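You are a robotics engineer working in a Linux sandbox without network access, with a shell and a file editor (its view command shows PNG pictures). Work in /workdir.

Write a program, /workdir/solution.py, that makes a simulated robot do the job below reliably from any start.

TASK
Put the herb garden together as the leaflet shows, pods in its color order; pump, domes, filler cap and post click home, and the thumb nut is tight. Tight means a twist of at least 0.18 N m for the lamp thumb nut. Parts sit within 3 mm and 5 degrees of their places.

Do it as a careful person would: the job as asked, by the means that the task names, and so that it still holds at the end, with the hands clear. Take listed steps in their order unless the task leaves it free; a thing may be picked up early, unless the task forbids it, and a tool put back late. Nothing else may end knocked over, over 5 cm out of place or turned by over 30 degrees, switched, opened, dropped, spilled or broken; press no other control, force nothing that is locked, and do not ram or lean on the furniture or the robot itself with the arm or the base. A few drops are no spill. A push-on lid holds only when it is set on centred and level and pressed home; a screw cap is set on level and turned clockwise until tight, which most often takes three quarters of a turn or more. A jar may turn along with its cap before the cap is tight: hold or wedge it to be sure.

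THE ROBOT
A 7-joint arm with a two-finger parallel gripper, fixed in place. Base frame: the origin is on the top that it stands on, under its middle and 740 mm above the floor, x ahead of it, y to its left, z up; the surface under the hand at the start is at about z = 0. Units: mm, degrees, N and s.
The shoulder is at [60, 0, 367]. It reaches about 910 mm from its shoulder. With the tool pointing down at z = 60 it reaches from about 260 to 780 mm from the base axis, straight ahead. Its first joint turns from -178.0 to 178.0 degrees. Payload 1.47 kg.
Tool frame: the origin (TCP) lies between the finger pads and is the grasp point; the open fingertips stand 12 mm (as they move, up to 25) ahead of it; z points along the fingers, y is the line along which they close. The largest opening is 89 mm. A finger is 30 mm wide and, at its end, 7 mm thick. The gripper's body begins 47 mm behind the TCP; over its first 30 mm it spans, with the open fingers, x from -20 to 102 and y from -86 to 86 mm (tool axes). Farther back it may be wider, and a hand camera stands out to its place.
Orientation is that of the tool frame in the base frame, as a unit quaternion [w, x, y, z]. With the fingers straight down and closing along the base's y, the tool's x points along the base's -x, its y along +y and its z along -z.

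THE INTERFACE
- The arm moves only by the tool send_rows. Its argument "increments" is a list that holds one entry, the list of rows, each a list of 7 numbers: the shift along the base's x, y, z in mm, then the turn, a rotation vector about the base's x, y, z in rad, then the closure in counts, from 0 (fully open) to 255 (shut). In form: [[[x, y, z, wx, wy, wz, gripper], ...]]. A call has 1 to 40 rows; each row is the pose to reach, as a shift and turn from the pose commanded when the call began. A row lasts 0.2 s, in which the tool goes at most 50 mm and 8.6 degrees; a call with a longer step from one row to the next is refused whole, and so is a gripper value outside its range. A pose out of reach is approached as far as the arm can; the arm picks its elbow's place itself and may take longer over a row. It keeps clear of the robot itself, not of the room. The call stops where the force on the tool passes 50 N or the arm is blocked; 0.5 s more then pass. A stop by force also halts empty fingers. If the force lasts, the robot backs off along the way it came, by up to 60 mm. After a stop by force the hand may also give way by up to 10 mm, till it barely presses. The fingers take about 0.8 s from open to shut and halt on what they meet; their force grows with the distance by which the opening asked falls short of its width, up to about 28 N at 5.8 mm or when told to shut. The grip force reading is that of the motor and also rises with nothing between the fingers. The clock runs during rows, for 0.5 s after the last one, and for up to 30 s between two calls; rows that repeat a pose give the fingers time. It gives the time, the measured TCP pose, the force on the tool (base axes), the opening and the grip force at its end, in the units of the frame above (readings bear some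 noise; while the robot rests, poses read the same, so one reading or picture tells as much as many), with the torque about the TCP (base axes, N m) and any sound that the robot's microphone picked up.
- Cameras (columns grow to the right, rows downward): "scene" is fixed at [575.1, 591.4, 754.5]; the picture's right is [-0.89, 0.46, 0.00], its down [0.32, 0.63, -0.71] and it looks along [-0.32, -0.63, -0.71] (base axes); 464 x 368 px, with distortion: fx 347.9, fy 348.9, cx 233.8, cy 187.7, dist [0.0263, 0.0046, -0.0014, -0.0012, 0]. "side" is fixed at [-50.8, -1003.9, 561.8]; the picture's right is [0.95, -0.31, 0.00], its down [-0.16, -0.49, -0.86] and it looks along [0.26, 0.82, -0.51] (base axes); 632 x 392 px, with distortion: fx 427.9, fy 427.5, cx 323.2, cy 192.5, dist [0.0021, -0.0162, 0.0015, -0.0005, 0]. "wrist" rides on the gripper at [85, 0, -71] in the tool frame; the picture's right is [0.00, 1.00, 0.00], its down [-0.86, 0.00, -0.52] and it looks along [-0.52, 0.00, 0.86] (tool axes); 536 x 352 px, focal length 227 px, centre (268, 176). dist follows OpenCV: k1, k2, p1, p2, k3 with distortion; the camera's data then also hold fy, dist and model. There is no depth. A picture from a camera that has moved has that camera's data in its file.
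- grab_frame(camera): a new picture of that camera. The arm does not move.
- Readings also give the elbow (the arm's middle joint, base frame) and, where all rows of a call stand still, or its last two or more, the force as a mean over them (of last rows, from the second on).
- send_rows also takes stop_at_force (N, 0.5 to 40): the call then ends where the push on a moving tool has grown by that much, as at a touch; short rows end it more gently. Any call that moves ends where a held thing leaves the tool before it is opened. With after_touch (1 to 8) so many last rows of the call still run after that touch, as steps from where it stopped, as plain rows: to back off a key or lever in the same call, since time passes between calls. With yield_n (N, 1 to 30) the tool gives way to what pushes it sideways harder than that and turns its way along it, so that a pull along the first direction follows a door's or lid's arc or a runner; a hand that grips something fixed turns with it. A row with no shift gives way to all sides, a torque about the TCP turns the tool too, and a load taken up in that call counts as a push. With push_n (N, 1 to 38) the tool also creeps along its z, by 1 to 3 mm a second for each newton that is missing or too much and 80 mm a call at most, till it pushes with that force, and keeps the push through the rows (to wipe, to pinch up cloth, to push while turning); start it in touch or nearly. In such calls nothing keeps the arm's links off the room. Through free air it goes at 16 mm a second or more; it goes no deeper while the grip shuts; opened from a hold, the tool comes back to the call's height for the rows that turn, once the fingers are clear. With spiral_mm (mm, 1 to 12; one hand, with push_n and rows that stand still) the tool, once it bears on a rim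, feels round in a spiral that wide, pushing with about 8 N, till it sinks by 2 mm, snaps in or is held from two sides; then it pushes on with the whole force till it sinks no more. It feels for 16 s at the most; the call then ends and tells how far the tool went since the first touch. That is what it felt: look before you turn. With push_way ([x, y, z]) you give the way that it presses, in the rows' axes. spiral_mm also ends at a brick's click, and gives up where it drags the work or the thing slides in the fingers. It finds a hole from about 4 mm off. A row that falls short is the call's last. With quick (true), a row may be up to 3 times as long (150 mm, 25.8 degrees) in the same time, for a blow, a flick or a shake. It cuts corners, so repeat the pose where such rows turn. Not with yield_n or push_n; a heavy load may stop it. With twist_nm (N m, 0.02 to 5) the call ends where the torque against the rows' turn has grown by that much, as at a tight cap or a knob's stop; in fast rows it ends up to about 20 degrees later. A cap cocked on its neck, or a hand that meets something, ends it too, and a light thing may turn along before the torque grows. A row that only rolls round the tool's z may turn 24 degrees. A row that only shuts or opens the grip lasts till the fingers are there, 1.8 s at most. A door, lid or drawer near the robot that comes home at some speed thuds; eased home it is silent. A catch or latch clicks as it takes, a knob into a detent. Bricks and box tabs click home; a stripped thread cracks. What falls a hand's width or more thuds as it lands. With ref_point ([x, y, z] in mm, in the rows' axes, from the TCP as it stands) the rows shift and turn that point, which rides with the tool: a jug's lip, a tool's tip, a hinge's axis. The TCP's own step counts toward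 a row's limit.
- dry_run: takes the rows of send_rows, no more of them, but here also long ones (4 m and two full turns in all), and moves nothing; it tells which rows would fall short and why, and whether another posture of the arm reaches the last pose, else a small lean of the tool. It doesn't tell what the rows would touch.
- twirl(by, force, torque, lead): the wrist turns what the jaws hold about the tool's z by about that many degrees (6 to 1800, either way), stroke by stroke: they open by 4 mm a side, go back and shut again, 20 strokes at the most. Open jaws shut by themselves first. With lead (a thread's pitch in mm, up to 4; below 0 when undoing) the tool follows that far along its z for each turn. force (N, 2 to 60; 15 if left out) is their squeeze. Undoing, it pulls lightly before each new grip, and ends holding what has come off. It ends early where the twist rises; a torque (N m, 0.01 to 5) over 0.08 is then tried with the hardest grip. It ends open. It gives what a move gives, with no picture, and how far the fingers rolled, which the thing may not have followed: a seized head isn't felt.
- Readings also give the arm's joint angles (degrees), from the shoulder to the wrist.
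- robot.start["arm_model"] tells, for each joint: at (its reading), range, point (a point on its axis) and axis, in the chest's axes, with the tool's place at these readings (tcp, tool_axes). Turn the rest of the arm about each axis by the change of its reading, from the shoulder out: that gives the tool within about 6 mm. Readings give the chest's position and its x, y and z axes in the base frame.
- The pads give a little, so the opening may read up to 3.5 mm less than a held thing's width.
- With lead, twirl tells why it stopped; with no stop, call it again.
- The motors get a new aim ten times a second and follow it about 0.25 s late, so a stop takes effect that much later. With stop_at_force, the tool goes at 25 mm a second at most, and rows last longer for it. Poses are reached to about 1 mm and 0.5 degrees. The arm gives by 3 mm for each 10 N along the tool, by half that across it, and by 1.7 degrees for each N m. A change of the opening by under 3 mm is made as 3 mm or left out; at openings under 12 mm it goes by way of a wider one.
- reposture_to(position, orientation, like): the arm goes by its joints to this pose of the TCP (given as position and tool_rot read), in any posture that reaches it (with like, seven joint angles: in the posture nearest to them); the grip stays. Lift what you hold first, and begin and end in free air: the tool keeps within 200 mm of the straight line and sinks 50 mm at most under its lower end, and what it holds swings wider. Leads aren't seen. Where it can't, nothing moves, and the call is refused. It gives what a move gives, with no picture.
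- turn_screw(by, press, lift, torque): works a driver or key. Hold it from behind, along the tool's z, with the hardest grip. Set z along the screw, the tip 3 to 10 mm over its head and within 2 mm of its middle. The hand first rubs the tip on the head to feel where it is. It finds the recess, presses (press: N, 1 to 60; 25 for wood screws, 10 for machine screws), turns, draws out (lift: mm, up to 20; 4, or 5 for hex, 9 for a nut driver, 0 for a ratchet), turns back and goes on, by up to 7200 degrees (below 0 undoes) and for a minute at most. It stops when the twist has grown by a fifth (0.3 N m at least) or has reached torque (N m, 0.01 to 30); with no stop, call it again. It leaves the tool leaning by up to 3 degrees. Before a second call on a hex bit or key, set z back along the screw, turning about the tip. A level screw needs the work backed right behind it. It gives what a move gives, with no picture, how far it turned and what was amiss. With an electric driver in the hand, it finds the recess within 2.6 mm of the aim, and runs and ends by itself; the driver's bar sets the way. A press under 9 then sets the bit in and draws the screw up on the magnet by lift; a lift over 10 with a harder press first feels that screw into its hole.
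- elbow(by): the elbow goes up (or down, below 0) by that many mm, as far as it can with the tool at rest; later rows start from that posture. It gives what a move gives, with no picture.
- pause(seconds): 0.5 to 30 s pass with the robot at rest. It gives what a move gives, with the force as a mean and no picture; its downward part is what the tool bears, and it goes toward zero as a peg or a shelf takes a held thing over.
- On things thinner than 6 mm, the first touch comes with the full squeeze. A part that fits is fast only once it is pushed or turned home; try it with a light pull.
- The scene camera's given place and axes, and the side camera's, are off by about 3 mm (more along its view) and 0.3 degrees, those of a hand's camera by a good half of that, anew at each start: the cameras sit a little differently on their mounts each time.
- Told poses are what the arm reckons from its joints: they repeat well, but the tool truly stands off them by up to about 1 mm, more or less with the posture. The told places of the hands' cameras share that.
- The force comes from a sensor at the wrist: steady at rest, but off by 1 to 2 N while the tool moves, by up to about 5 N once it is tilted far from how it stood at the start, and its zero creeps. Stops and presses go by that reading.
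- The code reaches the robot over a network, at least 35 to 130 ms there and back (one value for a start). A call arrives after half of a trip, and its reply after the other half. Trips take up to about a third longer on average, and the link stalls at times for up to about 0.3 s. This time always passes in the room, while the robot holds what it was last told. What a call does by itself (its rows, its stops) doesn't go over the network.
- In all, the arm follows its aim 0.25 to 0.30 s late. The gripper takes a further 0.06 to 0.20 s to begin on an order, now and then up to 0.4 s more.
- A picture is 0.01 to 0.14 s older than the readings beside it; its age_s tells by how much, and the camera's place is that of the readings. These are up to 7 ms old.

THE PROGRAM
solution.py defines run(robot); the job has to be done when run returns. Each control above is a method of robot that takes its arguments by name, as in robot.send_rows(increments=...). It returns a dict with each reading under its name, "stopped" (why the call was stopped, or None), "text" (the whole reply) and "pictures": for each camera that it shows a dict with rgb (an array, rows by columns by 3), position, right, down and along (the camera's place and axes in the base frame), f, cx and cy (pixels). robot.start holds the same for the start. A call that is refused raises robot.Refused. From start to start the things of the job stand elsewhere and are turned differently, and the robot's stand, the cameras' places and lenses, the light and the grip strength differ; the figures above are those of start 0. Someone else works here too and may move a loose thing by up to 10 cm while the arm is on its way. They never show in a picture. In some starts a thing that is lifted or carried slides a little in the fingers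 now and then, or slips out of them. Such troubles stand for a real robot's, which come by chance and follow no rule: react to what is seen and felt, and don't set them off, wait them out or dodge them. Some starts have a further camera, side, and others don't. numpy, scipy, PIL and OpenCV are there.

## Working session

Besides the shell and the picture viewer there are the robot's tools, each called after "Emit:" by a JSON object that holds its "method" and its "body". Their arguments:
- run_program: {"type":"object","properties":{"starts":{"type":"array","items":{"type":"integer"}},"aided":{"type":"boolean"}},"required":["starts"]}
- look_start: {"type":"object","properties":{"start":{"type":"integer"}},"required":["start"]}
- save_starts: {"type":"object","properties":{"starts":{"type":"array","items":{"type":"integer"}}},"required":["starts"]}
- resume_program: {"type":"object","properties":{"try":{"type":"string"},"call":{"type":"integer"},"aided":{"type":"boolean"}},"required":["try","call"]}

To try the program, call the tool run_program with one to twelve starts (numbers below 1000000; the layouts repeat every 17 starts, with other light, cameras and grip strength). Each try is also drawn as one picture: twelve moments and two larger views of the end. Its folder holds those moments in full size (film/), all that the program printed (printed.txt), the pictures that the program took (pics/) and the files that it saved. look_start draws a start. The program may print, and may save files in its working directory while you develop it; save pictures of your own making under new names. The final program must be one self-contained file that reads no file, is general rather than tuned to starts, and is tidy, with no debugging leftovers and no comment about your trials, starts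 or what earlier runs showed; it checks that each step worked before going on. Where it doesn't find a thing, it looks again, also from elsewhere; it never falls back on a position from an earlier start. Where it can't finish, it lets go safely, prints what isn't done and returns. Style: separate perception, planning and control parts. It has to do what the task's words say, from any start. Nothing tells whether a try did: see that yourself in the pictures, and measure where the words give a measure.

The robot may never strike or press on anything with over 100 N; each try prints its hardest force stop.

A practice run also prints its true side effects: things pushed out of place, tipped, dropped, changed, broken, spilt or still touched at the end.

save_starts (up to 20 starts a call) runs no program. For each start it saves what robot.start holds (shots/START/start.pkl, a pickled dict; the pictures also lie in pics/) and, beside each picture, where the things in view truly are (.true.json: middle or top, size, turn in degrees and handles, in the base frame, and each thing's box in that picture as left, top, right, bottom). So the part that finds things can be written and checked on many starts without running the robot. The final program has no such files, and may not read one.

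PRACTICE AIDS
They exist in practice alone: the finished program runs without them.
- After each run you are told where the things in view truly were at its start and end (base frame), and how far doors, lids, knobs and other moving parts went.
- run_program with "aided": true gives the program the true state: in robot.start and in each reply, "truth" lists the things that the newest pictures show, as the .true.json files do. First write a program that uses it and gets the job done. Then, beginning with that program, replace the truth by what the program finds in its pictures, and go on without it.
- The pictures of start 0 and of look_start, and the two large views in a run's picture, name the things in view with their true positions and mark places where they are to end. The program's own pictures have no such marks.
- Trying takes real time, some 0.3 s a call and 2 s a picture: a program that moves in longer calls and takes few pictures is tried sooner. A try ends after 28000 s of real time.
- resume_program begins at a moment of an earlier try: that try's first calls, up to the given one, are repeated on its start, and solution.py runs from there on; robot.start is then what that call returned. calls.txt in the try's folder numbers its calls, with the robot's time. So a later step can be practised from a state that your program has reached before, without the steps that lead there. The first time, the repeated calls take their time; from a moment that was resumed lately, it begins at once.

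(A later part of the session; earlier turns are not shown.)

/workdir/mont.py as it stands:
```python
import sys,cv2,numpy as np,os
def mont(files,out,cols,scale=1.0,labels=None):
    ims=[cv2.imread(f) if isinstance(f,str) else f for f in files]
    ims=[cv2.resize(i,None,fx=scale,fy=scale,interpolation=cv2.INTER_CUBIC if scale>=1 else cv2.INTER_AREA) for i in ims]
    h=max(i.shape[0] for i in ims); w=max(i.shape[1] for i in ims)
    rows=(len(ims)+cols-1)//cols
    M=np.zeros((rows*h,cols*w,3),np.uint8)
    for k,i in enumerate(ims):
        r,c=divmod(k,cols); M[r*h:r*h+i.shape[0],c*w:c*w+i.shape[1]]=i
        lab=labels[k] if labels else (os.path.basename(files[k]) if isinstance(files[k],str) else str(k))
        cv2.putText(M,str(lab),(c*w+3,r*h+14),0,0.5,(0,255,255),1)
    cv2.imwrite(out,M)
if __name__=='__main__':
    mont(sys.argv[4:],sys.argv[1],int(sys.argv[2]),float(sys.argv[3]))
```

```bash
cd /workdir; cat src/f_ctrl.py src/g_job.py
```

```text
# =============================================================================
# 4. Control
# =============================================================================

GIVE = 0.3      # mm that the arm gives along the tool for each newton


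class Trouble(Exception):
    """A step went otherwise than planned; the job looks again and tries anew."""


class Dropped(Trouble):
    """The part has left the fingers."""


def counts_for(opening):
    """The gripper's closure for an opening."""
    return float(np.interp(opening, (0, 19.6, 36.4, 88.8), (255, 200, 150, 0)))


class Arm:
    """The robot's calls, with the readings of the last one."""

    def __init__(self, robot):
        self.robot, self.mount = robot, Mount()
        self.closure = 0.0
        self.held_width = None      # the opening at which a part is held
        self.sounds = []
        self._read(robot.start)

    def _read(self, reply):
        w, x, y, z = reply["tool_rot"]
        self.tool = pose(reply["position"], Rotation.from_quat([x, y, z, w]).as_matrix())
        self.joints = np.array(reply["joint angles"])
        self.opening = reply["gripper_width"]
        self.force = np.array(reply["force"] if reply.get("mean force") is None else reply["mean force"])
        self.torque = np.array(reply["torque"])
        self.stopped, self.text = reply.get("stopped"), reply.get("text", "")
        if reply.get("heard"):
            self.sounds.append(str(reply["heard"]))
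        if self.held_width is not None and self.opening < self.held_width - 2:
            self.held_width = None
            raise Dropped("the part has left the fingers")

    def _call(self, name, **arguments):
        try:
            reply = getattr(self.robot, name)(**arguments)
        except self.robot.Refused as refusal:
            raise Trouble(f"the robot refused a move ({refusal})") from None
        self._read(reply)

    def heard(self, sound):
        return any(sound in heard for heard in self.sounds)

    def picture(self):
        return self.robot.grab_frame(camera="wrist")["pictures"]["wrist"], self.tool, self.opening

    def look(self):
        return View(*self.picture(), self.mount)

    def _rows(self, tools, **options):
        back = self.tool[:3, :3].T
        rows = [[*(tool[:3, 3] - self.tool[:3, 3]), *rotvec(tool[:3, :3] @ back), self.closure] for tool in tools]
        self._call("send_rows", increments=[np.array(rows).tolist()], **options)

    def follow(self, tools, **options):
        """Runs through poses, in as many calls as it takes; tells whether the last one was reached."""
        tools = list(tools)
        while tools:
            tools[:1] = between(self.tool, tools[0], 48, 8.4)
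            turns = np.array([np.linalg.norm(rotvec(tool[:3, :3] @ self.tool[:3, :3].T)) for tool in tools[:40]])
            count = int(np.argmax(np.r_[turns > 2.6, True]))
            self._rows(tools[:count], **options)
            if self.stopped or not self.is_at(tools[count - 1], 6):
                return False
            del tools[:count]
        return True

    def is_at(self, tool, tolerance):
        """Whether the tool is within the tolerance (mm, and half as many degrees) of a pose."""
        error = inverse(tool) @ self.tool
        return max(np.linalg.norm(error[:3, 3]), 2 * np.degrees(np.linalg.norm(rotvec(error[:3, :3])))) < tolerance

    def glide(self, goal, step=20.0):
        """Goes straight to a pose, a step in each row."""
        if not self.follow(between(self.tool, goal, step)):
            raise Trouble(f"a straight move fell short ({self.stopped})")

    def settle(self, goal):
        """Takes out what is left between the tool and a pose nearby."""
        for _ in range(2):
            if not self.is_at(goal, 0.35):
                self.glide(goal, 10)

    def feel(self, goal, force, step=4.0):
        """Goes straight to a pose, but stops at a touch; tells whether it got there. A stop counts as a touch
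        once it has come twice at one place."""
        for _ in range(4):
            before = self.tool
            if self.follow(between(self.tool, goal, step), stop_at_force=force):
                return True
            if self.is_at(goal, 1) or self.is_at(before, 1.5):
                break
            step = min(step, 2.0) if self.is_at(goal, 30) else step
        return self.is_at(goal, 1)

    def shift(self, by, step=8.0):
        """Moves by an offset, whatever the tool is bearing on."""
        self._rows(between(self.tool, shifted(self.tool, by), step))

    def push(self, force, seconds=1.6, **options):
        """Presses straight down with a force."""
        self._rows([self.tool] * round(seconds / 0.2), push_n=force, push_way=[0, 0, -1], **options)

    def unload(self, unladen):
        """Takes the push off, down to the force that was read in free air."""
        bearing = self.force[2] - unladen[2]
        if bearing > 3:
            self.shift(GIVE * (bearing - 1.5) * UP)

    def swing(self, joints):
        """Goes straight by the joints to a posture; where that is refused, rows trace the tool's way."""
        goal = forward(joints)[3]
        x, y, z, w = Rotation.from_matrix(goal[:3, :3]).as_quat().tolist()
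        try:
            self._read(self.robot.reposture_to(position=goal[:3, 3].tolist(), orientation=[w, x, y, z],
                                               like=joints.tolist()))
        except self.robot.Refused:
            tools = [self.tool, *(forward(angles)[3] for angles in joint_line(self.joints, joints))]
            self.follow([tool for a, b in zip(tools, tools[1:]) for tool in between(a, b, 40, 8)])
        if self.stopped or not self.is_at(goal, 8):
            raise Trouble(f"the arm fell short of its way ({self.stopped})")

    def set_jaws(self, opening):
        self.held_width = None
        closure = 0.0 if opening >= FULL_OPENING else counts_for(opening)
        if closure != self.closure:
            self.closure = closure
            self._rows([self.tool])

    def grasp(self, width, opening=0.0):
        """Shuts the jaws toward an opening, on something of that width."""
        self.set_jaws(opening)
        if not width - 4.5 < self.opening < width + 2:
            raise Trouble(f"the jaws shut to {self.opening:.0f} mm instead of {width:.0f} mm")
        self.held_width = self.opening

    def pause(self, seconds=0.5):
        self._call("pause", seconds=seconds)

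    def twirl(self, degrees, torque, lead):
        self.held_width = None
        self._call("twirl", by=degrees, torque=torque, lead=lead)
        self.closure = counts_for(self.opening)


# =============================================================================
# 5. The job
# =============================================================================

TRIES = 6
TOUCH = 5.0                         # N, the push that counts as a touch
SOFT_GRIP = {DOME: 42.0}            # the opening asked for on parts that must not be squeezed hard
NUT_TWIST, NUT_LEAD = 0.27, 1.25

# Levels above which the hand travels: over anything at all, and over the small loose parts wherever they may be.
OVER_ALL, OVER_PARTS = Thing(TABLE, upright(0, 0, 268)), Thing(TABLE, upright(0, 0, 66))

INNER_RING = survey_ring(390, 450, np.linspace(-115, 85, 9), 90)
OUTER_RINGS = (survey_ring(600, 410, np.linspace(-100, 100, 11), -90),
               survey_ring(330, 420, np.linspace(-100, 100, 8), -90),
               survey_ring(560, 410, np.linspace(-110, 110, 11), 90))


class Job:
    """The arm, what it knows of the table, and what it holds."""

    def __init__(self, robot):
        self.arm, self.scene, self.load, self.steps = Arm(robot), None, None, []
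        self.lost_at = None

    # ---- Getting about ----

    @property
    def hand(self):
        return Hand(self.load.grip.width, self.load.kind, self.load.in_hand) if self.load else Hand(self.arm.opening)

    def travel(self, goal, level=OVER_PARTS):
        things = self.scene.things if self.scene else [Thing(STAND, np.eye(4))]
        stations = route(self.arm.joints, goal, self.hand, [*things, level])
        if stations is None:
            raise Trouble("there is no free way")
        for joints in stations:
            self.arm.swing(joints)

    def leave(self, corners, planned_start):
        """Follows a way out that was planned from a pose close to the tool's."""
        error = inverse(planned_start) @ self.arm.tool
        tools = [tool @ error for tool in (planned_start, *corners)]
        if not self.arm.follow([tool for a, b in zip(tools, tools[1:]) for tool in between(a, b, 14, 4)]):
            raise Trouble(f"the way out was blocked ({self.arm.stopped})")

    def get_clear(self):
        """Brings the hand from wherever it is into free air."""
        arm = self.arm
        if self.load and arm.held_width is None:
            self.load, self.lost_at = None, arm.tool[:3, 3] * (1, 1, 0)
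        if self.hand.gaps(arm.tool, [*self.scene.things, OVER_PARTS], 10).min() < 6:
            if not self.load:
                arm.set_jaws(min(arm.opening + 8, FULL_OPENING))
            arm.shift(8 * UP)
            corners = way_out(arm.tool, LIFT, self.hand, self.scene.things) or [raised(arm.tool, LIFT)]
            self.leave(corners, arm.tool)

    # ---- Looking ----

    def rise(self, height):
        if self.arm.tool[2, 3] < height:
            self.arm.glide(raised(self.arm.tool, height - self.arm.tool[2, 3]), 35)

    def tour(self, ring):
        """Pictures from those poses of a ring that can be reached over the table, beginning at its nearer end."""
        if self.scene:
            ring = [tool for tool in ring if self.scene.on_table(tool[None, :3, 3], 110)[0]]
        pictures = []
        self.arm.set_jaws(FULL_OPENING)
        self.rise(330)
        for tool in ring[::-1] if ring and apart(ring[-1], self.arm.tool) < apart(ring[0], self.arm.tool) else ring:
            try:
                self.travel(tool, OVER_ALL)
            except Trouble:
                self.rise(330)
                continue
            pictures.append(self.arm.picture())
        return pictures

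    def views_from(self, ring):
        return [View(*picture, self.arm.mount) for picture in self.tour(ring)]

    def views_at(self, point, distance, count, tilts=(LOOK_DOWN, 0, -35), subject=()):
        """Views of a point from up to so many different sides."""
        views, yaws = [], list(range(0, 360, 30))
        self.arm.set_jaws(FULL_OPENING)
        while len(views) < count:
            tool = plan_view(point, distance, [*self.scene.things, OVER_PARTS], yaws, tilts, subject)
            if tool is None:
                break
            self.travel(tool)
            views.append(self.arm.look())
            yaws = [yaw for yaw in yaws if abs(wrap(yaw - yaw_of(tool) - 180)) > 70]
        return views

    def survey(self):
        """Finds the table, the kit and the leaflet, and reads the pods' order."""
        mount = self.arm.mount
        pictures = self.tour(INNER_RING)
        if not pictures:
            raise Trouble("the arm cannot look over the table")
        mount.balance_on_wood([picture for picture, _, _ in pictures])
        views = [View(*picture, mount) for picture in pictures]
        outline = table_outline(views)
        if outline is None:
            raise Trouble("the table cannot be made out")
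        scene = self.scene = Scene(outline)
        for ring in OUTER_RINGS:
            views += self.views_from(ring)
            gather(scene, LARGE, views)
            calibrate(mount, [thing for thing in scene.things if thing.kind in (TANK, DECK, LAMP)], views, scene.blinds)
            read_table(scene, views)
            if not scene.lacking():
                break
        if scene.lacking([TANK, LEAFLET]):
            raise Trouble("the tank or the leaflet cannot be found")
        leaflet = scene.first(LEAFLET)
        order = read_order(views, leaflet)
        if order is None:
            panel = carry(leaflet.pose, LEAFLET_PODS.mean(axis=0))
            order = read_order(self.views_at(panel, 200, 3, (20, 0, 35, LOOK_DOWN), [leaflet]), leaflet)
        if order is None:
            raise Trouble("the pods' order cannot be read from the leaflet")
        self.steps = leaflet_steps(scene.first(TANK), order)

    def look_for(self, kind):
        """Looks for a part that the scene lacks: where it was lost, then over the whole table."""
        scene = self.scene
        if self.lost_at is not None:
            centre, self.lost_at = self.lost_at, None
            views = []
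            for distance in (260, 400):
                if scene.lacking([kind]):
                    views += self.views_at(centre + 20 * UP, distance, 2)
                    read_table(scene, views, centre, distance)
        for ring in (INNER_RING, *OUTER_RINGS):
            if scene.lacking([kind]):
                read_table(scene, self.views_from(ring))

    # ---- Taking a part ----

    def take(self, transfer):
        """Takes a part as planned; tells whether it did, for the part may turn out to be elsewhere."""
        arm, scene, part, grip, stop = self.arm, self.scene, transfer.part, transfer.grip, transfer.pick
        arm.set_jaws(grip.wide)
        self.travel(stop.way_in[-1])
        sighting = sight_again(scene, part, [arm.look()])
        if not present(sighting):
            scene.loose.remove(part)
            self.lost_at = part.middle * (1, 1, 0)
            return False
        moved, part.pose = sighting.thing.pose @ inverse(part.pose), sighting.thing.pose
        goal = moved @ stop.tool
        for corner in stop.way_in[::-1]:
            arm.glide(moved @ corner, 10)
        if not arm.feel(goal, TOUCH):
            raise Trouble("the fingers met something on their way to the part")
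        arm.settle(goal)
        arm.grasp(grip.width, SOFT_GRIP.get(part.kind, 0.0))
        scene.loose.remove(part)
        self.load = Load(Thing(part.kind, part.pose @ stop.spin), grip, arm.look())
        self.leave(stop.way_out, stop.tool)
        return True

    def fetch(self, step):
        """Gets a part for a step into the hand, in a grip with which it can be fitted."""
        for _ in range(5):
            if self.lost_at is not None or not any(part.kind is step.kind for part in self.scene.loose):
                self.look_for(step.kind)
            transfer = plan_step(self.scene, step)
            if transfer is None:
                raise Trouble("no part for it can be found and reached")
            if self.take(transfer):
                if not transfer.target.on_table:
                    return
                self.set_down(transfer.target)
        raise Trouble("the part cannot be got into the hand")

    # ---- Setting a part down ----

    def hover(self, target):
        """Carries the part over a target; gives the stop planned there and a view."""
        load = self.load
        stop = plan_put(load.kind, inverse(load.in_hand), load.grip, target, self.scene.things)
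        if stop is None:
            raise Trouble("the part cannot be set down in this grip")
        self.travel(stop.way_in[-1])
        view = self.arm.look()
        load.follow(view)
        return stop, view

    def let_go(self, stop, unladen):
        self.arm.unload(unladen)
        self.arm.set_jaws(self.load.grip.loose)
        self.load = None
        self.leave(stop.way_out, stop.tool)

    def set_down(self, target):
        """Sets the part down on the table."""
        arm = self.arm
        stop, _ = self.hover(target)
        unladen, goal = arm.force, target.pose @ stop.spin @ inverse(self.load.in_hand)
        arm.glide(raised(goal, target.hover), 14)
        arm.glide(raised(goal, 20), 14)
        arm.feel(raised(goal, -6), 3, 2)
        self.scene.loose.append(Thing(self.load.kind, target.pose @ stop.spin))
        self.let_go(stop, unladen)

    def insert(self, step):
        """Lowers the part into its seat and lets it go there."""
        arm, load = self.arm, self.load
        stop, view = self.hover(step.target)
        if not measure_garden(self.scene, step.base.part, step.target.pose[:3, 3], [view], [load.thing(arm.tool)], 2.0):
            raise Trouble("the garden is not where it was")
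        unladen, goal = arm.force, step.target.pose @ stop.spin @ inverse(load.in_hand)
        arm.sounds.clear()
        arm.glide(raised(goal, step.hover), 10)
        if arm.feel(raised(goal, step.entry + 5), TOUCH):
            arm.settle(raised(goal, step.entry + 5))
            arm.feel(raised(goal, -3), TOUCH, 3)
        if step.kind is NUT:
            arm.push(4)
        elif step.kind is DECK:
            for offset in ((0, -1.5, 0), (0, 1.5, 0), (-1.5, 0, 0), (1.5, 0, 0), (0, -3, 0), (0, 3, 0), None):
                if arm.tool[2, 3] - goal[2, 3] < 1.5:
                    break
                if offset is None:
                    raise Trouble("the deck does not go into the tank")
                aim = shifted(goal, step.target.pose[:3, :3] @ offset)
                arm.shift(10 * UP)
                arm.settle(raised(aim, step.entry + 3))
                arm.feel(raised(aim, -3), TOUCH, 3)
        else:
            force = 9 if step.kind in SOFT_GRIP else 20 if step.kind in CROWNS else 10
            if arm.tool[2, 3] - goal[2, 3] > step.slack and not arm.heard("snap"):
                arm.push(force, spiral_mm=5)
            elif step.kind in CROWNS and not arm.heard("snap"):
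                arm.push(force)
            if arm.tool[2, 3] - goal[2, 3] > step.slack and not arm.heard("snap"):
                raise Trouble(f"the part stands {arm.tool[2, 3] - goal[2, 3]:.1f} mm above its seat")
        step.part = Thing(step.kind, step.target.pose)
        self.scene.built.append(step.part)
        if step.kind is NUT:
            self.tighten(step, goal)
        self.let_go(stop, unladen)
        step.home = step.home or step.kind not in (*CROWNS, NUT) or (step.kind in CROWNS and arm.heard("snap"))

    def tighten(self, step, goal):
        """Runs the nut down its stud until it is tight."""
        arm = self.arm
        for _ in range(8):
            arm.twirl(1800, NUT_TWIST, NUT_LEAD)
            if "twist" in str(arm.stopped) + arm.text:
                step.home = True
                return

    def press(self, step):
        """Presses a part home with the fingertips."""
        arm, stop = self.arm, plan_press(self.scene, step)
        if stop is None:
            raise Trouble("the part's top cannot be reached")
        arm.set_jaws(CROWNS[step.kind][0])
        self.travel(stop.way_in[-1])
        unladen = arm.force
        arm.sounds.clear()
        arm.glide(raised(stop.tool, 20), 10)
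        arm.feel(raised(stop.tool, -3), TOUCH, 3)
        for force in (24, 38):
            if not arm.heard("snap"):
                arm.push(force, 2.0)
        step.home = arm.heard("snap")
        arm.unload(unladen)
        self.leave(stop.way_in, stop.tool)
        if not step.home:
            raise Trouble("the part did not click")

    def check(self, step):
        """Makes sure that the part is in its seat."""
        views = [self.arm.look()]
        measure_garden(self.scene, self.scene.built[0], step.part.middle, views)
        if sight_again(self.scene, step.part, views, 2.0).fit.support < 0.2:
            self.scene.built.remove(step.part)
            self.lost_at, step.part, step.home = step.part.middle * (1, 1, 0), None, False
            raise Trouble("the part is not in its seat")

    def fit(self, step):
        """Does one step; after a trouble it gets clear and goes on from what is left to do."""
        for _ in range(TRIES):
            try:
                self.get_clear()
                if step.part is None:
                    if not self.load:
                        self.fetch(step)
                    self.insert(step)
                    self.check(step)
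                if not step.home:
                    self.press(step)
                    self.check(step)
                step.done = True
                return
            except Trouble as trouble:
                print(f"{step.name}: {trouble}")


def run(robot):
    job = Job(robot)
    try:
        job.survey()
    except Trouble as trouble:
        print(f"Not done: nothing is put together, since {trouble}.")
        return
    for step in job.steps:
        job.fit(step)
        if not step.done:
            break
    undone = [step.name for step in job.steps if not step.done]
    print("Not done: " + ", ".join(undone) if undone else "The herb garden is put together.")
```

```bash
cd /workdir; cat x_debug.py; cat pd.py
```

```text
import pickle,time as _t
_log=open('log.txt','w',buffering=1); _T0=_t.time(); _N=[0,0.0]
def note(*a):
    with np.printoptions(precision=1,suppress=True,linewidth=200): print('[%4.0f %4.0f]'%(_N[1],_t.time()-_T0),*a,file=_log)
_print=print
def print(*a,**k):
    _print(*a,**k)
    if 'file' not in k: note('PRINT',*a)
def _wrap(owner,name,after=None,before=None):
    f=getattr(owner,name) if owner else globals()[name]
    def g(*a,**k):
        b=before(*a,**k) if before else None
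        r=f(*a,**k)
        if after: after(r,b,*a,**k)
        return r
    setattr(owner,name,g) if owner else globals().__setitem__(name,g)
_TRUTH=[None]
def _rd(self,reply):
    _N[1]=reply['time']
    if reply.get('heard') or (reply.get('stopped') and 'as was asked' not in reply['stopped']): note('   reply',reply.get('heard'),reply.get('stopped'),'w',reply['gripper_width'])
_wrap(Arm,'_read',before=_rd)
_TR=[]
def _pic(r,b,self): _N[0]+=1; _TR.append(('pic',_N[0],self.tool,self.opening,[(t.kind.name,t.pose) for t in (_J[0].scene.things if _J[0].scene else [])],_J[0].load and (_J[0].load.kind.name,_J[0].load.in_hand),self.mount.error,self.mount.balance,_TRUTH[0])); pickle.dump(_TR,open('trace.pkl','wb'))
def _picture(self):
    r=self.robot.grab_frame(camera='wrist'); _TRUTH[0]=r.get('truth'); return r['pictures']['wrist'],self.tool,self.opening
Arm.picture=_picture
_wrap(Arm,'picture',_pic)
_J=[None]
_wrap(Job,'__init__',lambda r,b,self,robot:_J.__setitem__(0,self))
def _st(self): return 'z%.1f F%s T%s w%.1f %s'%(self.tool[2,3],np.round(self.force),np.round(self.torque*100),self.opening,(self.stopped or '')[16:34])
_wrap(Arm,'feel',lambda r,b,self,goal,*a,**k:note('  feel',r,'off',np.round(self.tool[:3,3]-goal[:3,3],1),_st(self)))
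_wrap(Arm,'push',lambda r,b,self,f,*a,**k:note('  push',f,k,'moved',np.round(self.tool[:3,3]-b,1),_st(self)),lambda self,*a,**k:self.tool[:3,3].copy())
_wrap(Arm,'grasp',lambda r,b,self,*a:note('  grasp',_st(self)))
_wrap(Arm,'twirl',lambda r,b,self,*a:note('  twirl',_st(self),self.text[:400].replace('\n',' | ')))
_wrap(Arm,'swing',lambda r,b,self,j:np.abs(self.joints-j).max()>6 and note('  swing off',np.round(self.joints-j)))
def _sa(r,b,scene,thing,views,*a): note('  sight pic',_N[0],thing.kind.name,'m%.2f s%.2f n%d'%(r.match,r.fit.support,r.fit.count),'d',np.round(r.thing.middle-thing.middle,1)[:2],'%.1f'%wrap(yaw_of(r.thing.pose)-yaw_of(thing.pose)))
_wrap(None,'sight_again',_sa)
_AL=[None]
_wrap(None,'align',lambda r,b,things,*a:len(_AL)<2 and _AL.append(r))
def _mb(sc,base,*a): del _AL[1:]; return (sc.built[0].pose,base.pose)
_wrap(None,'measure_garden',lambda r,b,sc,base,p,*a:note('  garden pic',_N[0],r,'s%.2f n%d'%(_AL[1].support,_AL[1].count),'tank',np.round(carry(sc.built[0].pose@inverse(b[0]),p)-p,1)[:2],'%.1f'%wrap(yaw_of(sc.built[0].pose)-yaw_of(b[0])),'base',np.round(carry(base.pose@inverse(b[1]),p)-p,1)[:2]),_mb)
def _fo(r,b,self,view):
    d=view.tool@self.in_hand; e=view.tool@self.gripped
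    note('  slide',np.round(d[:3,3]-e[:3,3],1),np.round(np.degrees(rotvec(d[:3,:3]@e[:3,:3].T)),1),'s%.2f n%d'%(_AL[1].support,_AL[1].count))
_wrap(Load,'follow',_fo,lambda *a:_AL.__delitem__(slice(1,None)))
_wrap(None,'plan_step',lambda r,b,sc,step:note('plan',step.name,r and ('%.1f tilt %d at'%(r.strain,round(180-lean_of(r.grip.frame))),np.round(r.part.middle[:2]).tolist(),'stage' if r.target.on_table else '')))
def _sv(r,b,self):
    sc=self.scene; note('survey',_N[0],'pics lack',[k.name for k in sc.lacking()],[s.name for s in self.steps[6:10]],'mount',np.round(self.arm.mount.error,2).tolist())
    pickle.dump((sc.outline,[(t.kind.name,t.pose) for t in sc.things if t.kind in KIT]),open('scene.pkl','wb'))
_wrap(Job,'survey',_sv)
_wrap(Job,'press',before=lambda self,step:note(' press',step.name))
_wrap(Job,'look_for',lambda r,b,self,k:note(' looked; lack',[k.name for k in self.scene.lacking()]),lambda self,k:note(' look_for',k.name,self.lost_at))
"""dev helpers for the real perception"""
import json,glob,os,time,sys
for f in [os.path.basename(f)[:-3] for f in sorted(glob.glob('/workdir/src/*.py'))]: exec(compile(open(f'/workdir/src/{f}.py').read(),f'/workdir/src/{f}.py','exec'))
from mont import mont
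np.set_printoptions(precision=2,suppress=True,linewidth=170)
CAMERA0=pose([85,0,-71],np.array([[0,1,0],[-.8562,0,-.5167],[-.5167,0,.8562]]).T)
def load(f,mount,opening=88.8):
    d=json.load(open(f[:-4]+'.json')); d['rgb']=cv2.imread(f)[:,:,::-1].copy()
    T=pose(d['position'],Rotation.from_matrix(np.c_[d['right'],d['down'],d['along']]).as_matrix())
    v=View(d,T@inverse(CAMERA0),opening,mount); v.file=f; return v
def V(run,n,mount,opening=88.8): return load(glob.glob(f'/workdir/runs/{run:03d}_*/pics/{n:03d}_wrist.png')[0],mount,opening)
def survey(n,mount):
    d0=glob.glob(f'/workdir/runs/00[78]_start{n}')[0]; d=(glob.glob(f'/workdir/runs/018_start{n}')+[d0])[0]
    mount.balance_on_wood([{'rgb':cv2.imread(f)[:,:,::-1]} for f in sorted(glob.glob(d+'/pics/*wrist.png'))[1:]])
    return [load(f,mount) for f in sorted(glob.glob(d+'/pics/*wrist.png'))[1:]],json.load(open(d0+'/truth.json'))
def draw(view,things,others=(),size=None,scale=1.0):
    im=(view.rgb[:,:,::-1]*255).astype(np.uint8); E=[Edges(view,t,[*things,*others]) for t in things]
    px=np.vstack([e.pixels for e in E]+[np.zeros((0,2))]); x0=y0=0
    w=nearest_marks(E,0.6)[1] if len(px) else []
    if size and len(px):
        x0,y0=np.maximum(px.min(0)-8,0).astype(int); x1,y1=(px.max(0)+8).astype(int); im=im[y0:y1,x0:x1]; scale=size/max(im.shape[:2])
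    elif size: return np.zeros((10,10,3),np.uint8)
    im=cv2.resize(im,None,fx=scale,fy=scale,interpolation=cv2.INTER_CUBIC)
    for p,k in zip(px,w): cv2.circle(im,tuple(np.round(((p-(x0,y0)+.5)*scale-.5)*16).astype(int)),18,(0,255,0) if k>.4 else (0,0,255),-1,cv2.LINE_AA,4)
    return im
NAMES={'tank':TANK,'deck':DECK,'lamp':LAMP,'pump':PUMP,'basket':BASKET,'dome':DOME,'gauge':GAUGE,'basil':PODS['green'],'chive':PODS['purple'],'dill':PODS['yellow'],'thyme':PODS['red']}
def truth_of(T,kind): return [t for t in T if any(k in t['name'] and v is kind for k,v in NAMES.items())]
def ortho(views,z=0,res=3.0,lim=1000):
    line=np.arange(-lim,lim,res); X,Y=np.meshgrid(line,line[::-1]); P=np.stack([X,Y,0*X+z],-1)
    best=np.full(X.shape,1e9); out=np.zeros(X.shape+(3,),np.uint8)
    for v in views:
        i=v.index(P); d=np.where(v.open[i]&((P-v.eye)@v.camera[:3,2]>0),np.linalg.norm(P-v.eye,axis=-1),1e9); m=d<best
        out[m]=(v.rgb[i][...,::-1]*255).astype(np.uint8)[m]; best=np.minimum(best,d)
    return out,lambda p:(int((p[0]+lim)/res),int((lim-p[1])/res))
ST=Thing(STAND,np.eye(4))
def from_truth(T,k):
    t=truth_of(T,k)[0]; return Thing(k,upright(*t['centre'][:2],0,t['yaw'])@pose((-k.middle[0],-k.middle[1],0)))
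def calibrated(n):
    m=Mount(); views,T=survey(n,m); th=[from_truth(T,k) for k in (TANK,DECK,LAMP)]
    for t in th: align([t],views,[ST,*th],level_frame(t),level_doubt(t,3,1))
    calibrate(m,th,views,[ST,*th]); return m,views,T,th
def rectify(v,frame,x0,x1,y0,y1,s):
    X,Y=np.meshgrid(np.arange(x0,x1,1/s),np.arange(y1,y0,-1/s)); P=carry(frame,np.stack([X,Y,0*X],-1))
    return (np.clip(v.sample(v.rgb,v.project(P)),0,1)[...,::-1]*255*v.shows(P)[...,None]).astype(np.uint8)
import pickle
KINDS={k.name:k for k in KIT}
def scene_of(n):
    outline,things=pickle.load(open(f'/workdir/sc/{n%17}.pkl','rb')); sc=Scene(outline)
    for name,p in things: sc.add(Thing(KINDS[name],p))
    return sc
def topmap(sc,extra=(),res=2.6,size=520):
    im=np.full((size,size,3),255,np.uint8); f=lambda p:(int(size/2-(p[1])/res*1.0),int(size*0.62-p[0]/res))
    cv2.polylines(im,[np.array([f(p) for p in sc.outline])],True,(0,120,200))
    for r in (215,720): cv2.circle(im,f((60,0)),int(r/res),(200,200,200))
    for t in [*sc.things,*extra]:
        if t.kind in (TABLE,WALL): continue
        col=(0,0,255) if t in extra else (150,150,150) if t in sc.fixtures else (0,0,0)
        P=carry(t.pose,t.kind.skin)
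        for p in P[P[:,2]<400]: cv2.circle(im,f(p),0,col)
        if t.kind.bands: cv2.putText(im,t.kind.name[:3],f(t.middle+(10,-22,0)),0,0.35,(255,0,0))
    return im
ALLK={k.name:k for k in [*KIT,TABLE,STAND,WALL,LEAFLET_PROP]}
class Tr:
    """trace of a run: Tr('020_start26').view(k), .things(k)"""
    def __init__(s,run):
        s.d=glob.glob(f'/workdir/runs/{run}')[0]; s.tr={t[1]:t for t in pickle.load(open(s.d+'/trace.pkl','rb'))}
        s.files=sorted(glob.glob(s.d+'/pics/*_wrist.png'))[1:]
    def view(s,k):
        t=s.tr[k]; m=Mount(); last=s.tr[max(s.tr)]; m.error,m.balance=last[6].copy(),last[7]
        f=s.files[k-1]; d=json.load(open(f[:-4]+'.json')); d['rgb']=cv2.imread(f)[:,:,::-1].copy()
        return View(d,t[2],t[3],m)
    def things(s,k): return [Thing(ALLK[n],p) for n,p in s.tr[min(k,max(s.tr))][4]]
    def held(s,k): t=s.tr[k]; return [Thing(ALLK[t[5][0]],t[2]@t[5][1])] if t[5] else []
    def show(s,k,after=1,scale=1.0):
        v=s.view(k); th=[t for t in s.things(k+after) if t.kind in KIT]+s.held(k)
        im=draw(v,[t for t in th if np.linalg.norm(t.middle-v.eye)<450],th,scale=scale); cv2.putText(im,str(k),(5,20),0,0.7,(0,255,255)); return im
def sheet(ims,cols,f='v/s.png'):
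    h=max(i.shape[0] for i in ims); w=max(i.shape[1] for i in ims); out=np.zeros((h*((len(ims)+cols-1)//cols),w*cols,3),np.uint8)
    for n,i in enumerate(ims): out[n//cols*h:n//cols*h+i.shape[0],n%cols*w:n%cols*w+i.shape[1]]=i
    cv2.imwrite('/workdir/'+f,out)
```

```bash
cd /workdir; grep -h "twirl\|thumb" runs/022_start43/log.txt | cut -c1-420 | head -12; echo; grep -h "twirl" runs/022_start37/log.txt | cut -c1-420; tail -30 runs/022_start43/calls.txt | cut -c1-200
```

```text
[ 786 1081] plan thumb nut ('0.4 tilt 0 at', [225.0, -672.0], '')
[ 791 1085]   sight pic 91 thumb nut m0.86 s0.58 n88 d [ 0.2 -1.1] 0.0
[ 880 1268]   twirl z278.6 F[-0. -0.  1.] T[ 4. -6.  2.] w45.1  time: 880.2 | position: [43.0, -223.5, 278.6] | tool_rot: [0.0, 0.914, 0.406, 0.002] | force: [-0.5, -0.3, 0.5] | mean force: [-0.48, -0.43, 0.57] | torque: [0.04, -0.06, 0.02] | gripper_width: 45.1 | finger_force: 0.1 | joint angles: [-150.1, -73.4, 45.0, 161.0, 42.9, 87.4, 175.3] | elbow: [312.9, 101.8, 486.0] | chest position: [-0.0, 0.0, 367.1] | che
[ 883 1275]   twirl z278.7 F[-1. -0.  1.] T[ 5. -7.  3.] w29.7  room to roll time: 882.6 | position: [42.9, -223.4, 278.7] | tool_rot: [0.0, 0.914, 0.406, 0.002] | force: [-0.8, -0.1, 0.7] | mean force: [-0.71, -0.11, 0.76] | torque: [0.05, -0.07, 0.03] | gripper_width: 29.7 | finger_force: 28.0 | joint angles: [-150.1, -73.4, 45.0, 161.1, 42.9, 87.4, 175.3] | elbow: [312.9, 101.8, 486.0] | chest position: [-0.0, 0.0
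[ 885 1281]   twirl z278.7 F[-1. -0.  1.] T[ 2. -6.  3.] w29.7  room to roll time: 884.7 | position: [42.9, -223.4, 278.7] | tool_rot: [0.0, 0.914, 0.406, 0.002] | force: [-0.8, 0.1, 0.6] | mean force: [-0.72, -0.1, 0.76] | torque: [0.02, -0.06, 0.03] | gripper_width: 29.7 | finger_force: 27.7 | joint angles: [-150.1, -73.4, 45.0, 161.1, 42.9, 87.4, 175.3] | elbow: [312.9, 101.8, 486.0] | chest position: [-0.0, 0.0, 
[ 887 1287]   twirl z278.7 F[-1. -0.  1.] T[ 5. -7.  3.] w29.7  room to roll time: 886.9 | position: [42.9, -223.4, 278.7] | tool_rot: [0.0, 0.914, 0.406, 0.002] | force: [-0.8, -0.1, 1.1] | mean force: [-0.72, -0.1, 0.77] | torque: [0.05, -0.07, 0.03] | gripper_width: 29.7 | finger_force: 28.1 | joint angles: [-150.1, -73.4, 45.0, 161.1, 42.9, 87.4, 175.3] | elbow: [312.9, 101.8, 486.0] | chest position: [-0.0, 0.0,
[ 889 1294]   twirl z278.7 F[-1. -0.  1.] T[ 3. -5.  3.] w29.7  room to roll time: 889.0 | position: [42.9, -223.4, 278.7] | tool_rot: [0.0, 0.914, 0.406, 0.002] | force: [-0.7, 0.0, 0.7] | mean force: [-0.65, -0.1, 0.78] | torque: [0.03, -0.05, 0.03] | gripper_width: 29.7 | finger_force: 27.5 | joint angles: [-150.1, -73.4, 45.0, 161.1, 42.9, 87.4, 175.3] | elbow: [312.9, 101.8, 486.0] | chest position: [-0.0, 0.0, 
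[ 891 1301]   twirl z278.7 F[-1. -0.  1.] T[ 4. -6.  2.] w29.7  room to roll time: 891.1 | position: [42.9, -223.4, 278.7] | tool_rot: [0.0, 0.914, 0.406, 0.002] | force: [-0.7, 0.0, 0.7] | mean force: [-0.63, -0.06, 0.77] | torque: [0.04, -0.06, 0.02] | gripper_width: 29.7 | finger_force: 28.1 | joint angles: [-150.1, -73.4, 45.0, 161.1, 42.9, 87.4, 175.3] | elbow: [312.9, 101.8, 486.0] | chest position: [-0.0, 0.0,
[ 893 1307]   twirl z278.7 F[-1. -0.  1.] T[ 3. -6.  2.] w29.7  room to roll time: 893.2 | position: [42.9, -223.4, 278.7] | tool_rot: [0.0, 0.914, 0.406, 0.002] | force: [-0.7, 0.0, 0.9] | mean force: [-0.61, -0.06, 0.78] | torque: [0.03, -0.06, 0.02] | gripper_width: 29.7 | finger_force: 27.7 | joint angles: [-150.1, -73.4, 45.0, 161.1, 42.9, 87.4, 175.3] | elbow: [312.9, 101.8, 486.0] | chest position: [-0.0, 0.0,
[ 895 1314]   twirl z278.7 F[-1. -0.  1.] T[ 5. -6.  2.] w29.7  room to roll time: 895.4 | position: [42.9, -223.4, 278.7] | tool_rot: [0.0, 0.914, 0.406, 0.002] | force: [-0.7, -0.1, 0.8] | mean force: [-0.61, -0.02, 0.84] | torque: [0.05, -0.06, 0.02] | gripper_width: 29.7 | finger_force: 28.2 | joint angles: [-150.1, -73.4, 45.0, 161.1, 42.9, 87.4, 175.3] | elbow: [312.9, 101.8, 486.0] | chest position: [-0.0, 0.0
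[ 898 1318]   sight pic 94 thumb nut m0.62 s0.30 n72 d [-1.6 -2.1] 0.0
[ 898 1318]  press thumb nut

[1059 1669]   twirl z279.0 F[ 1. -0. -1.] T[ 6. 13. -1.] w44.4  time: 1059.2 | position: [370.2, 107.2, 279.0] | tool_rot: [-0.001, -0.28, 0.96, 0.0] | force: [0.9, -0.4, -0.8] | mean force: [0.69, -0.1, -0.89] | torque: [0.06, 0.13, -0.01] | gripper_width: 44.4 | finger_force: 0.0 | joint angles: [-13.3, -28.4, 30.7, 148.4, 16.6, 57.7, 152.6] | elbow: [-30.9, 49.0, 646.0] | chest position: [-0.0, 0.0, 367.0] | chest
[1120 1778]   twirl z276.6 F[ 1.  0. -1.] T[-3.  9. -1.] w44.4  time: 1120.3 | position: [371.0, 107.3, 276.6] | tool_rot: [-0.004, -0.192, 0.981, 0.008] | force: [0.7, 0.3, -1.1] | mean force: [0.54, 0.09, -0.85] | torque: [-0.03, 0.09, -0.01] | gripper_width: 44.4 | finger_force: 0.1 | joint angles: [-17.5, -28.9, 34.0, 148.2, 19.6, 58.3, 160.2] | elbow: [-30.0, 59.1, 645.1] | chest position: [-0.0, 0.0, 367.0] | c
[1155 1861]   twirl z275.9 F[ 1.  0. -1.] T[ 3. 15. -1.] w44.4  wrist rose to the time: 1155.2 | position: [371.0, 106.7, 275.9] | tool_rot: [-0.009, 0.945, -0.326, -0.001] | force: [1.1, -0.1, -1.0] | mean force: [0.81, 0.08, -0.74] | torque: [0.03, 0.15, -0.01] | gripper_width: 44.4 | finger_force: 0.2 | joint angles: [4.4, -25.3, 13.5, 149.5, 8.1, 55.0, 50.1] | elbow: [-20.1, 5.8, 654.0] | chest position: [-0.0, 0
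507 785.9 s grab_frame
508 788.0 s send_rows
509 791.1 s reposture_to
510 791.2 s grab_frame
511 792.2 s send_rows
512 796.2 s send_rows
513 797.0 s send_rows
514 797.8 s send_rows
515 799.6 s send_rows
516 799.7 s grab_frame
517 802.0 s send_rows
518 805.3 s reposture_to
519 805.4 s grab_frame
520 806.9 s send_rows
521 808.4 s send_rows
522 809.2 s send_rows
523 810.6 s send_rows
524 811.8 s send_rows
525 814.1 s send_rows
526 880.2 s twirl
527 882.6 s twirl
528 884.7 s twirl
529 886.9 s twirl
530 889.0 s twirl
531 891.1 s twirl
532 893.2 s twirl
533 895.4 s twirl
534 896.6 s send_rows
535 898.2 s send_rows
536 898.3 s grab_frame
```

```bash
cd /workdir; grep -n -m14 -A0 "deck\|robot's body" runs/022_start36/log.txt | cut -c1-260; sed -n '14,34p' runs/022_start36/log.txt | cut -c1-200; grep -h "reply" runs/02[012]_*/log.txt | sed 's/^\[[^]]*\] *//; s/ w [0-9.]*$//; s/[0-9.]\+/N/g' | sort | uniq -c | sort -rn | cut -c1-230
```

```text
24:[ 136  220] plan deck ('1.2 tilt 0 at', [310.0, -39.0], '')
--
26:[ 147  228]   sight pic 21 deck m1.22 s0.76 n148 d [ 0.4 -0.2] 0.0
27:[ 150  229]    reply None stopped in row 5: the arm was blocked (arm near the robot's body); the commanded pose is now the measured one w 28.1
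28:[ 150  230]    reply None stopped in row 2: the arm was blocked (arm near the robot's body); the commanded pose is now the measured one w 28.1
--
30:[ 150  230] PRINT deck: the fingers met something on their way to the part
31:[ 150  230] plan deck ('1.2 tilt 0 at', [310.0, -39.0], '')
--
33:[ 153  232]   sight pic 22 deck m1.23 s0.77 n149 d [-0.2  0.1] 0.0
34:[ 156  234]    reply None stopped in row 5: the arm was blocked (arm near the robot's body); the commanded pose is now the measured one w 28.1
35:[ 156  235]    reply None stopped in row 2: the arm was blocked (arm near the robot's body); the commanded pose is now the measured one w 28.1
--
37:[ 156  235] PRINT deck: the fingers met something on their way to the part
38:[ 156  236] plan deck ('1.2 tilt 0 at', [310.0, -39.0], '')
--
40:[ 159  238]   sight pic 23 deck m1.22 s0.75 n149 d [0.1 0.1] -0.0
41:[ 162  239]    reply None stopped in row 5: the arm was blocked (arm near the robot's body); the commanded pose is now the measured one w 28.1
42:[ 162  240]    reply None stopped in row 2: the arm was blocked (arm near the robot's body); the commanded pose is now the measured one w 28.1
[ 118  200]   swing off [-29.  -0.  29.   0.   1.  -0.  -1.]
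[ 119  201]   swing off [ 7. -0. -7.  0.  0. -0.  0.]
[ 119  201]   slide [-1.  -0.3  0.1] [-0.6  0.4  0. ] s0.72 n37
[ 119  201]   garden pic 19 True s0.75 n125 tank [0.3 0.1] 0.0 base [0.3 0.1]
[ 125  207]   feel True off [ 0.7 -0.8  0.2] z62.7 F[-0. -0. -0.] T[ 2. -2.  0.] w52.0 
[ 130  212]   feel False off [ 0.2 -0.2  4.7] z52.2 F[ 0. -0. -0.] T[ 2.  3. -3.] w52.0 : the force on the
[ 132  215]    reply snap None w 52.0
[ 132  215]   push 20 {} moved [ 0.   0.2 -2. ] z50.2 F[-3.  5. 18.] T[ 1. 20. -2.] w52.0 
[ 136  219]   garden pic 20 True s0.62 n137 tank [-0.2 -0.1] -0.0 base [-0.2 -0.1]
[ 136  219]   sight pic 20 pump m0.56 s0.68 n52 d [-0.1  0. ] 0.0
[ 136  220] plan deck ('1.2 tilt 0 at', [310.0, -39.0], '')
[ 147  227]   swing off [ 16.   6. -20.   2. -19.  -5.  14.]
[ 147  228]   sight pic 21 deck m1.22 s0.76 n148 d [ 0.4 -0.2] 0.0
[ 150  229]    reply None stopped in row 5: the arm was blocked (arm near the robot's body); the commanded pose is now the measured one w 28.1
[ 150  230]    reply None stopped in row 2: the arm was blocked (arm near the robot's body); the commanded pose is now the measured one w 28.1
[ 150  230]   feel False off [-0.4 -0.3 53.5] z96.9 F[0. 0. 0.] T[ 0.  0. -1.] w28.1 : the arm was bloc
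[ 150  230] PRINT deck: the fingers met something on their way to the part
[ 150  230] plan deck ('1.2 tilt 0 at', [310.0, -39.0], '')
[ 153  232]   swing off [ 16.   7. -21.   2. -18.  -6.  12.]
[ 153  232]   sight pic 22 deck m1.23 s0.77 n149 d [-0.2  0.1] 0.0
[ 156  234]    reply None stopped in row 5: the arm was blocked (arm near the robot's body); the commanded pose is now the measured one w 28.1
     30 reply snap None
     18 reply None stopped in row N: it sank and bears again, or is held from two sides; the commanded pose is now the measured one
      7 reply None the wrist has no room to roll
      6 reply None stopped in row N: the arm was blocked (arm near the robot's body); the commanded pose is now the measured one
      5 reply snap stopped in row N: the force on the tool changed by as much as was asked; the commanded pose now lies on the row's line, as far along as the tool got
      3 reply None stopped in row N: the held thing left the tool; the commanded pose is now the measured one
      2 reply thud None
      2 reply snap stopped in row N: the force on the tool passed its limit at N N (the readings are from after the stop); the commanded pose is now the measured one
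      2 reply snap stopped in row N: it sank and bears again, or is held from two sides; the commanded pose is now the measured one
      2 reply None the twist at the wrist rose to the torque asked for
      2 reply None the held thing left the tool; the commanded pose is now the measured one
      1 reply thud the held thing left the tool; the commanded pose is now the measured one
```

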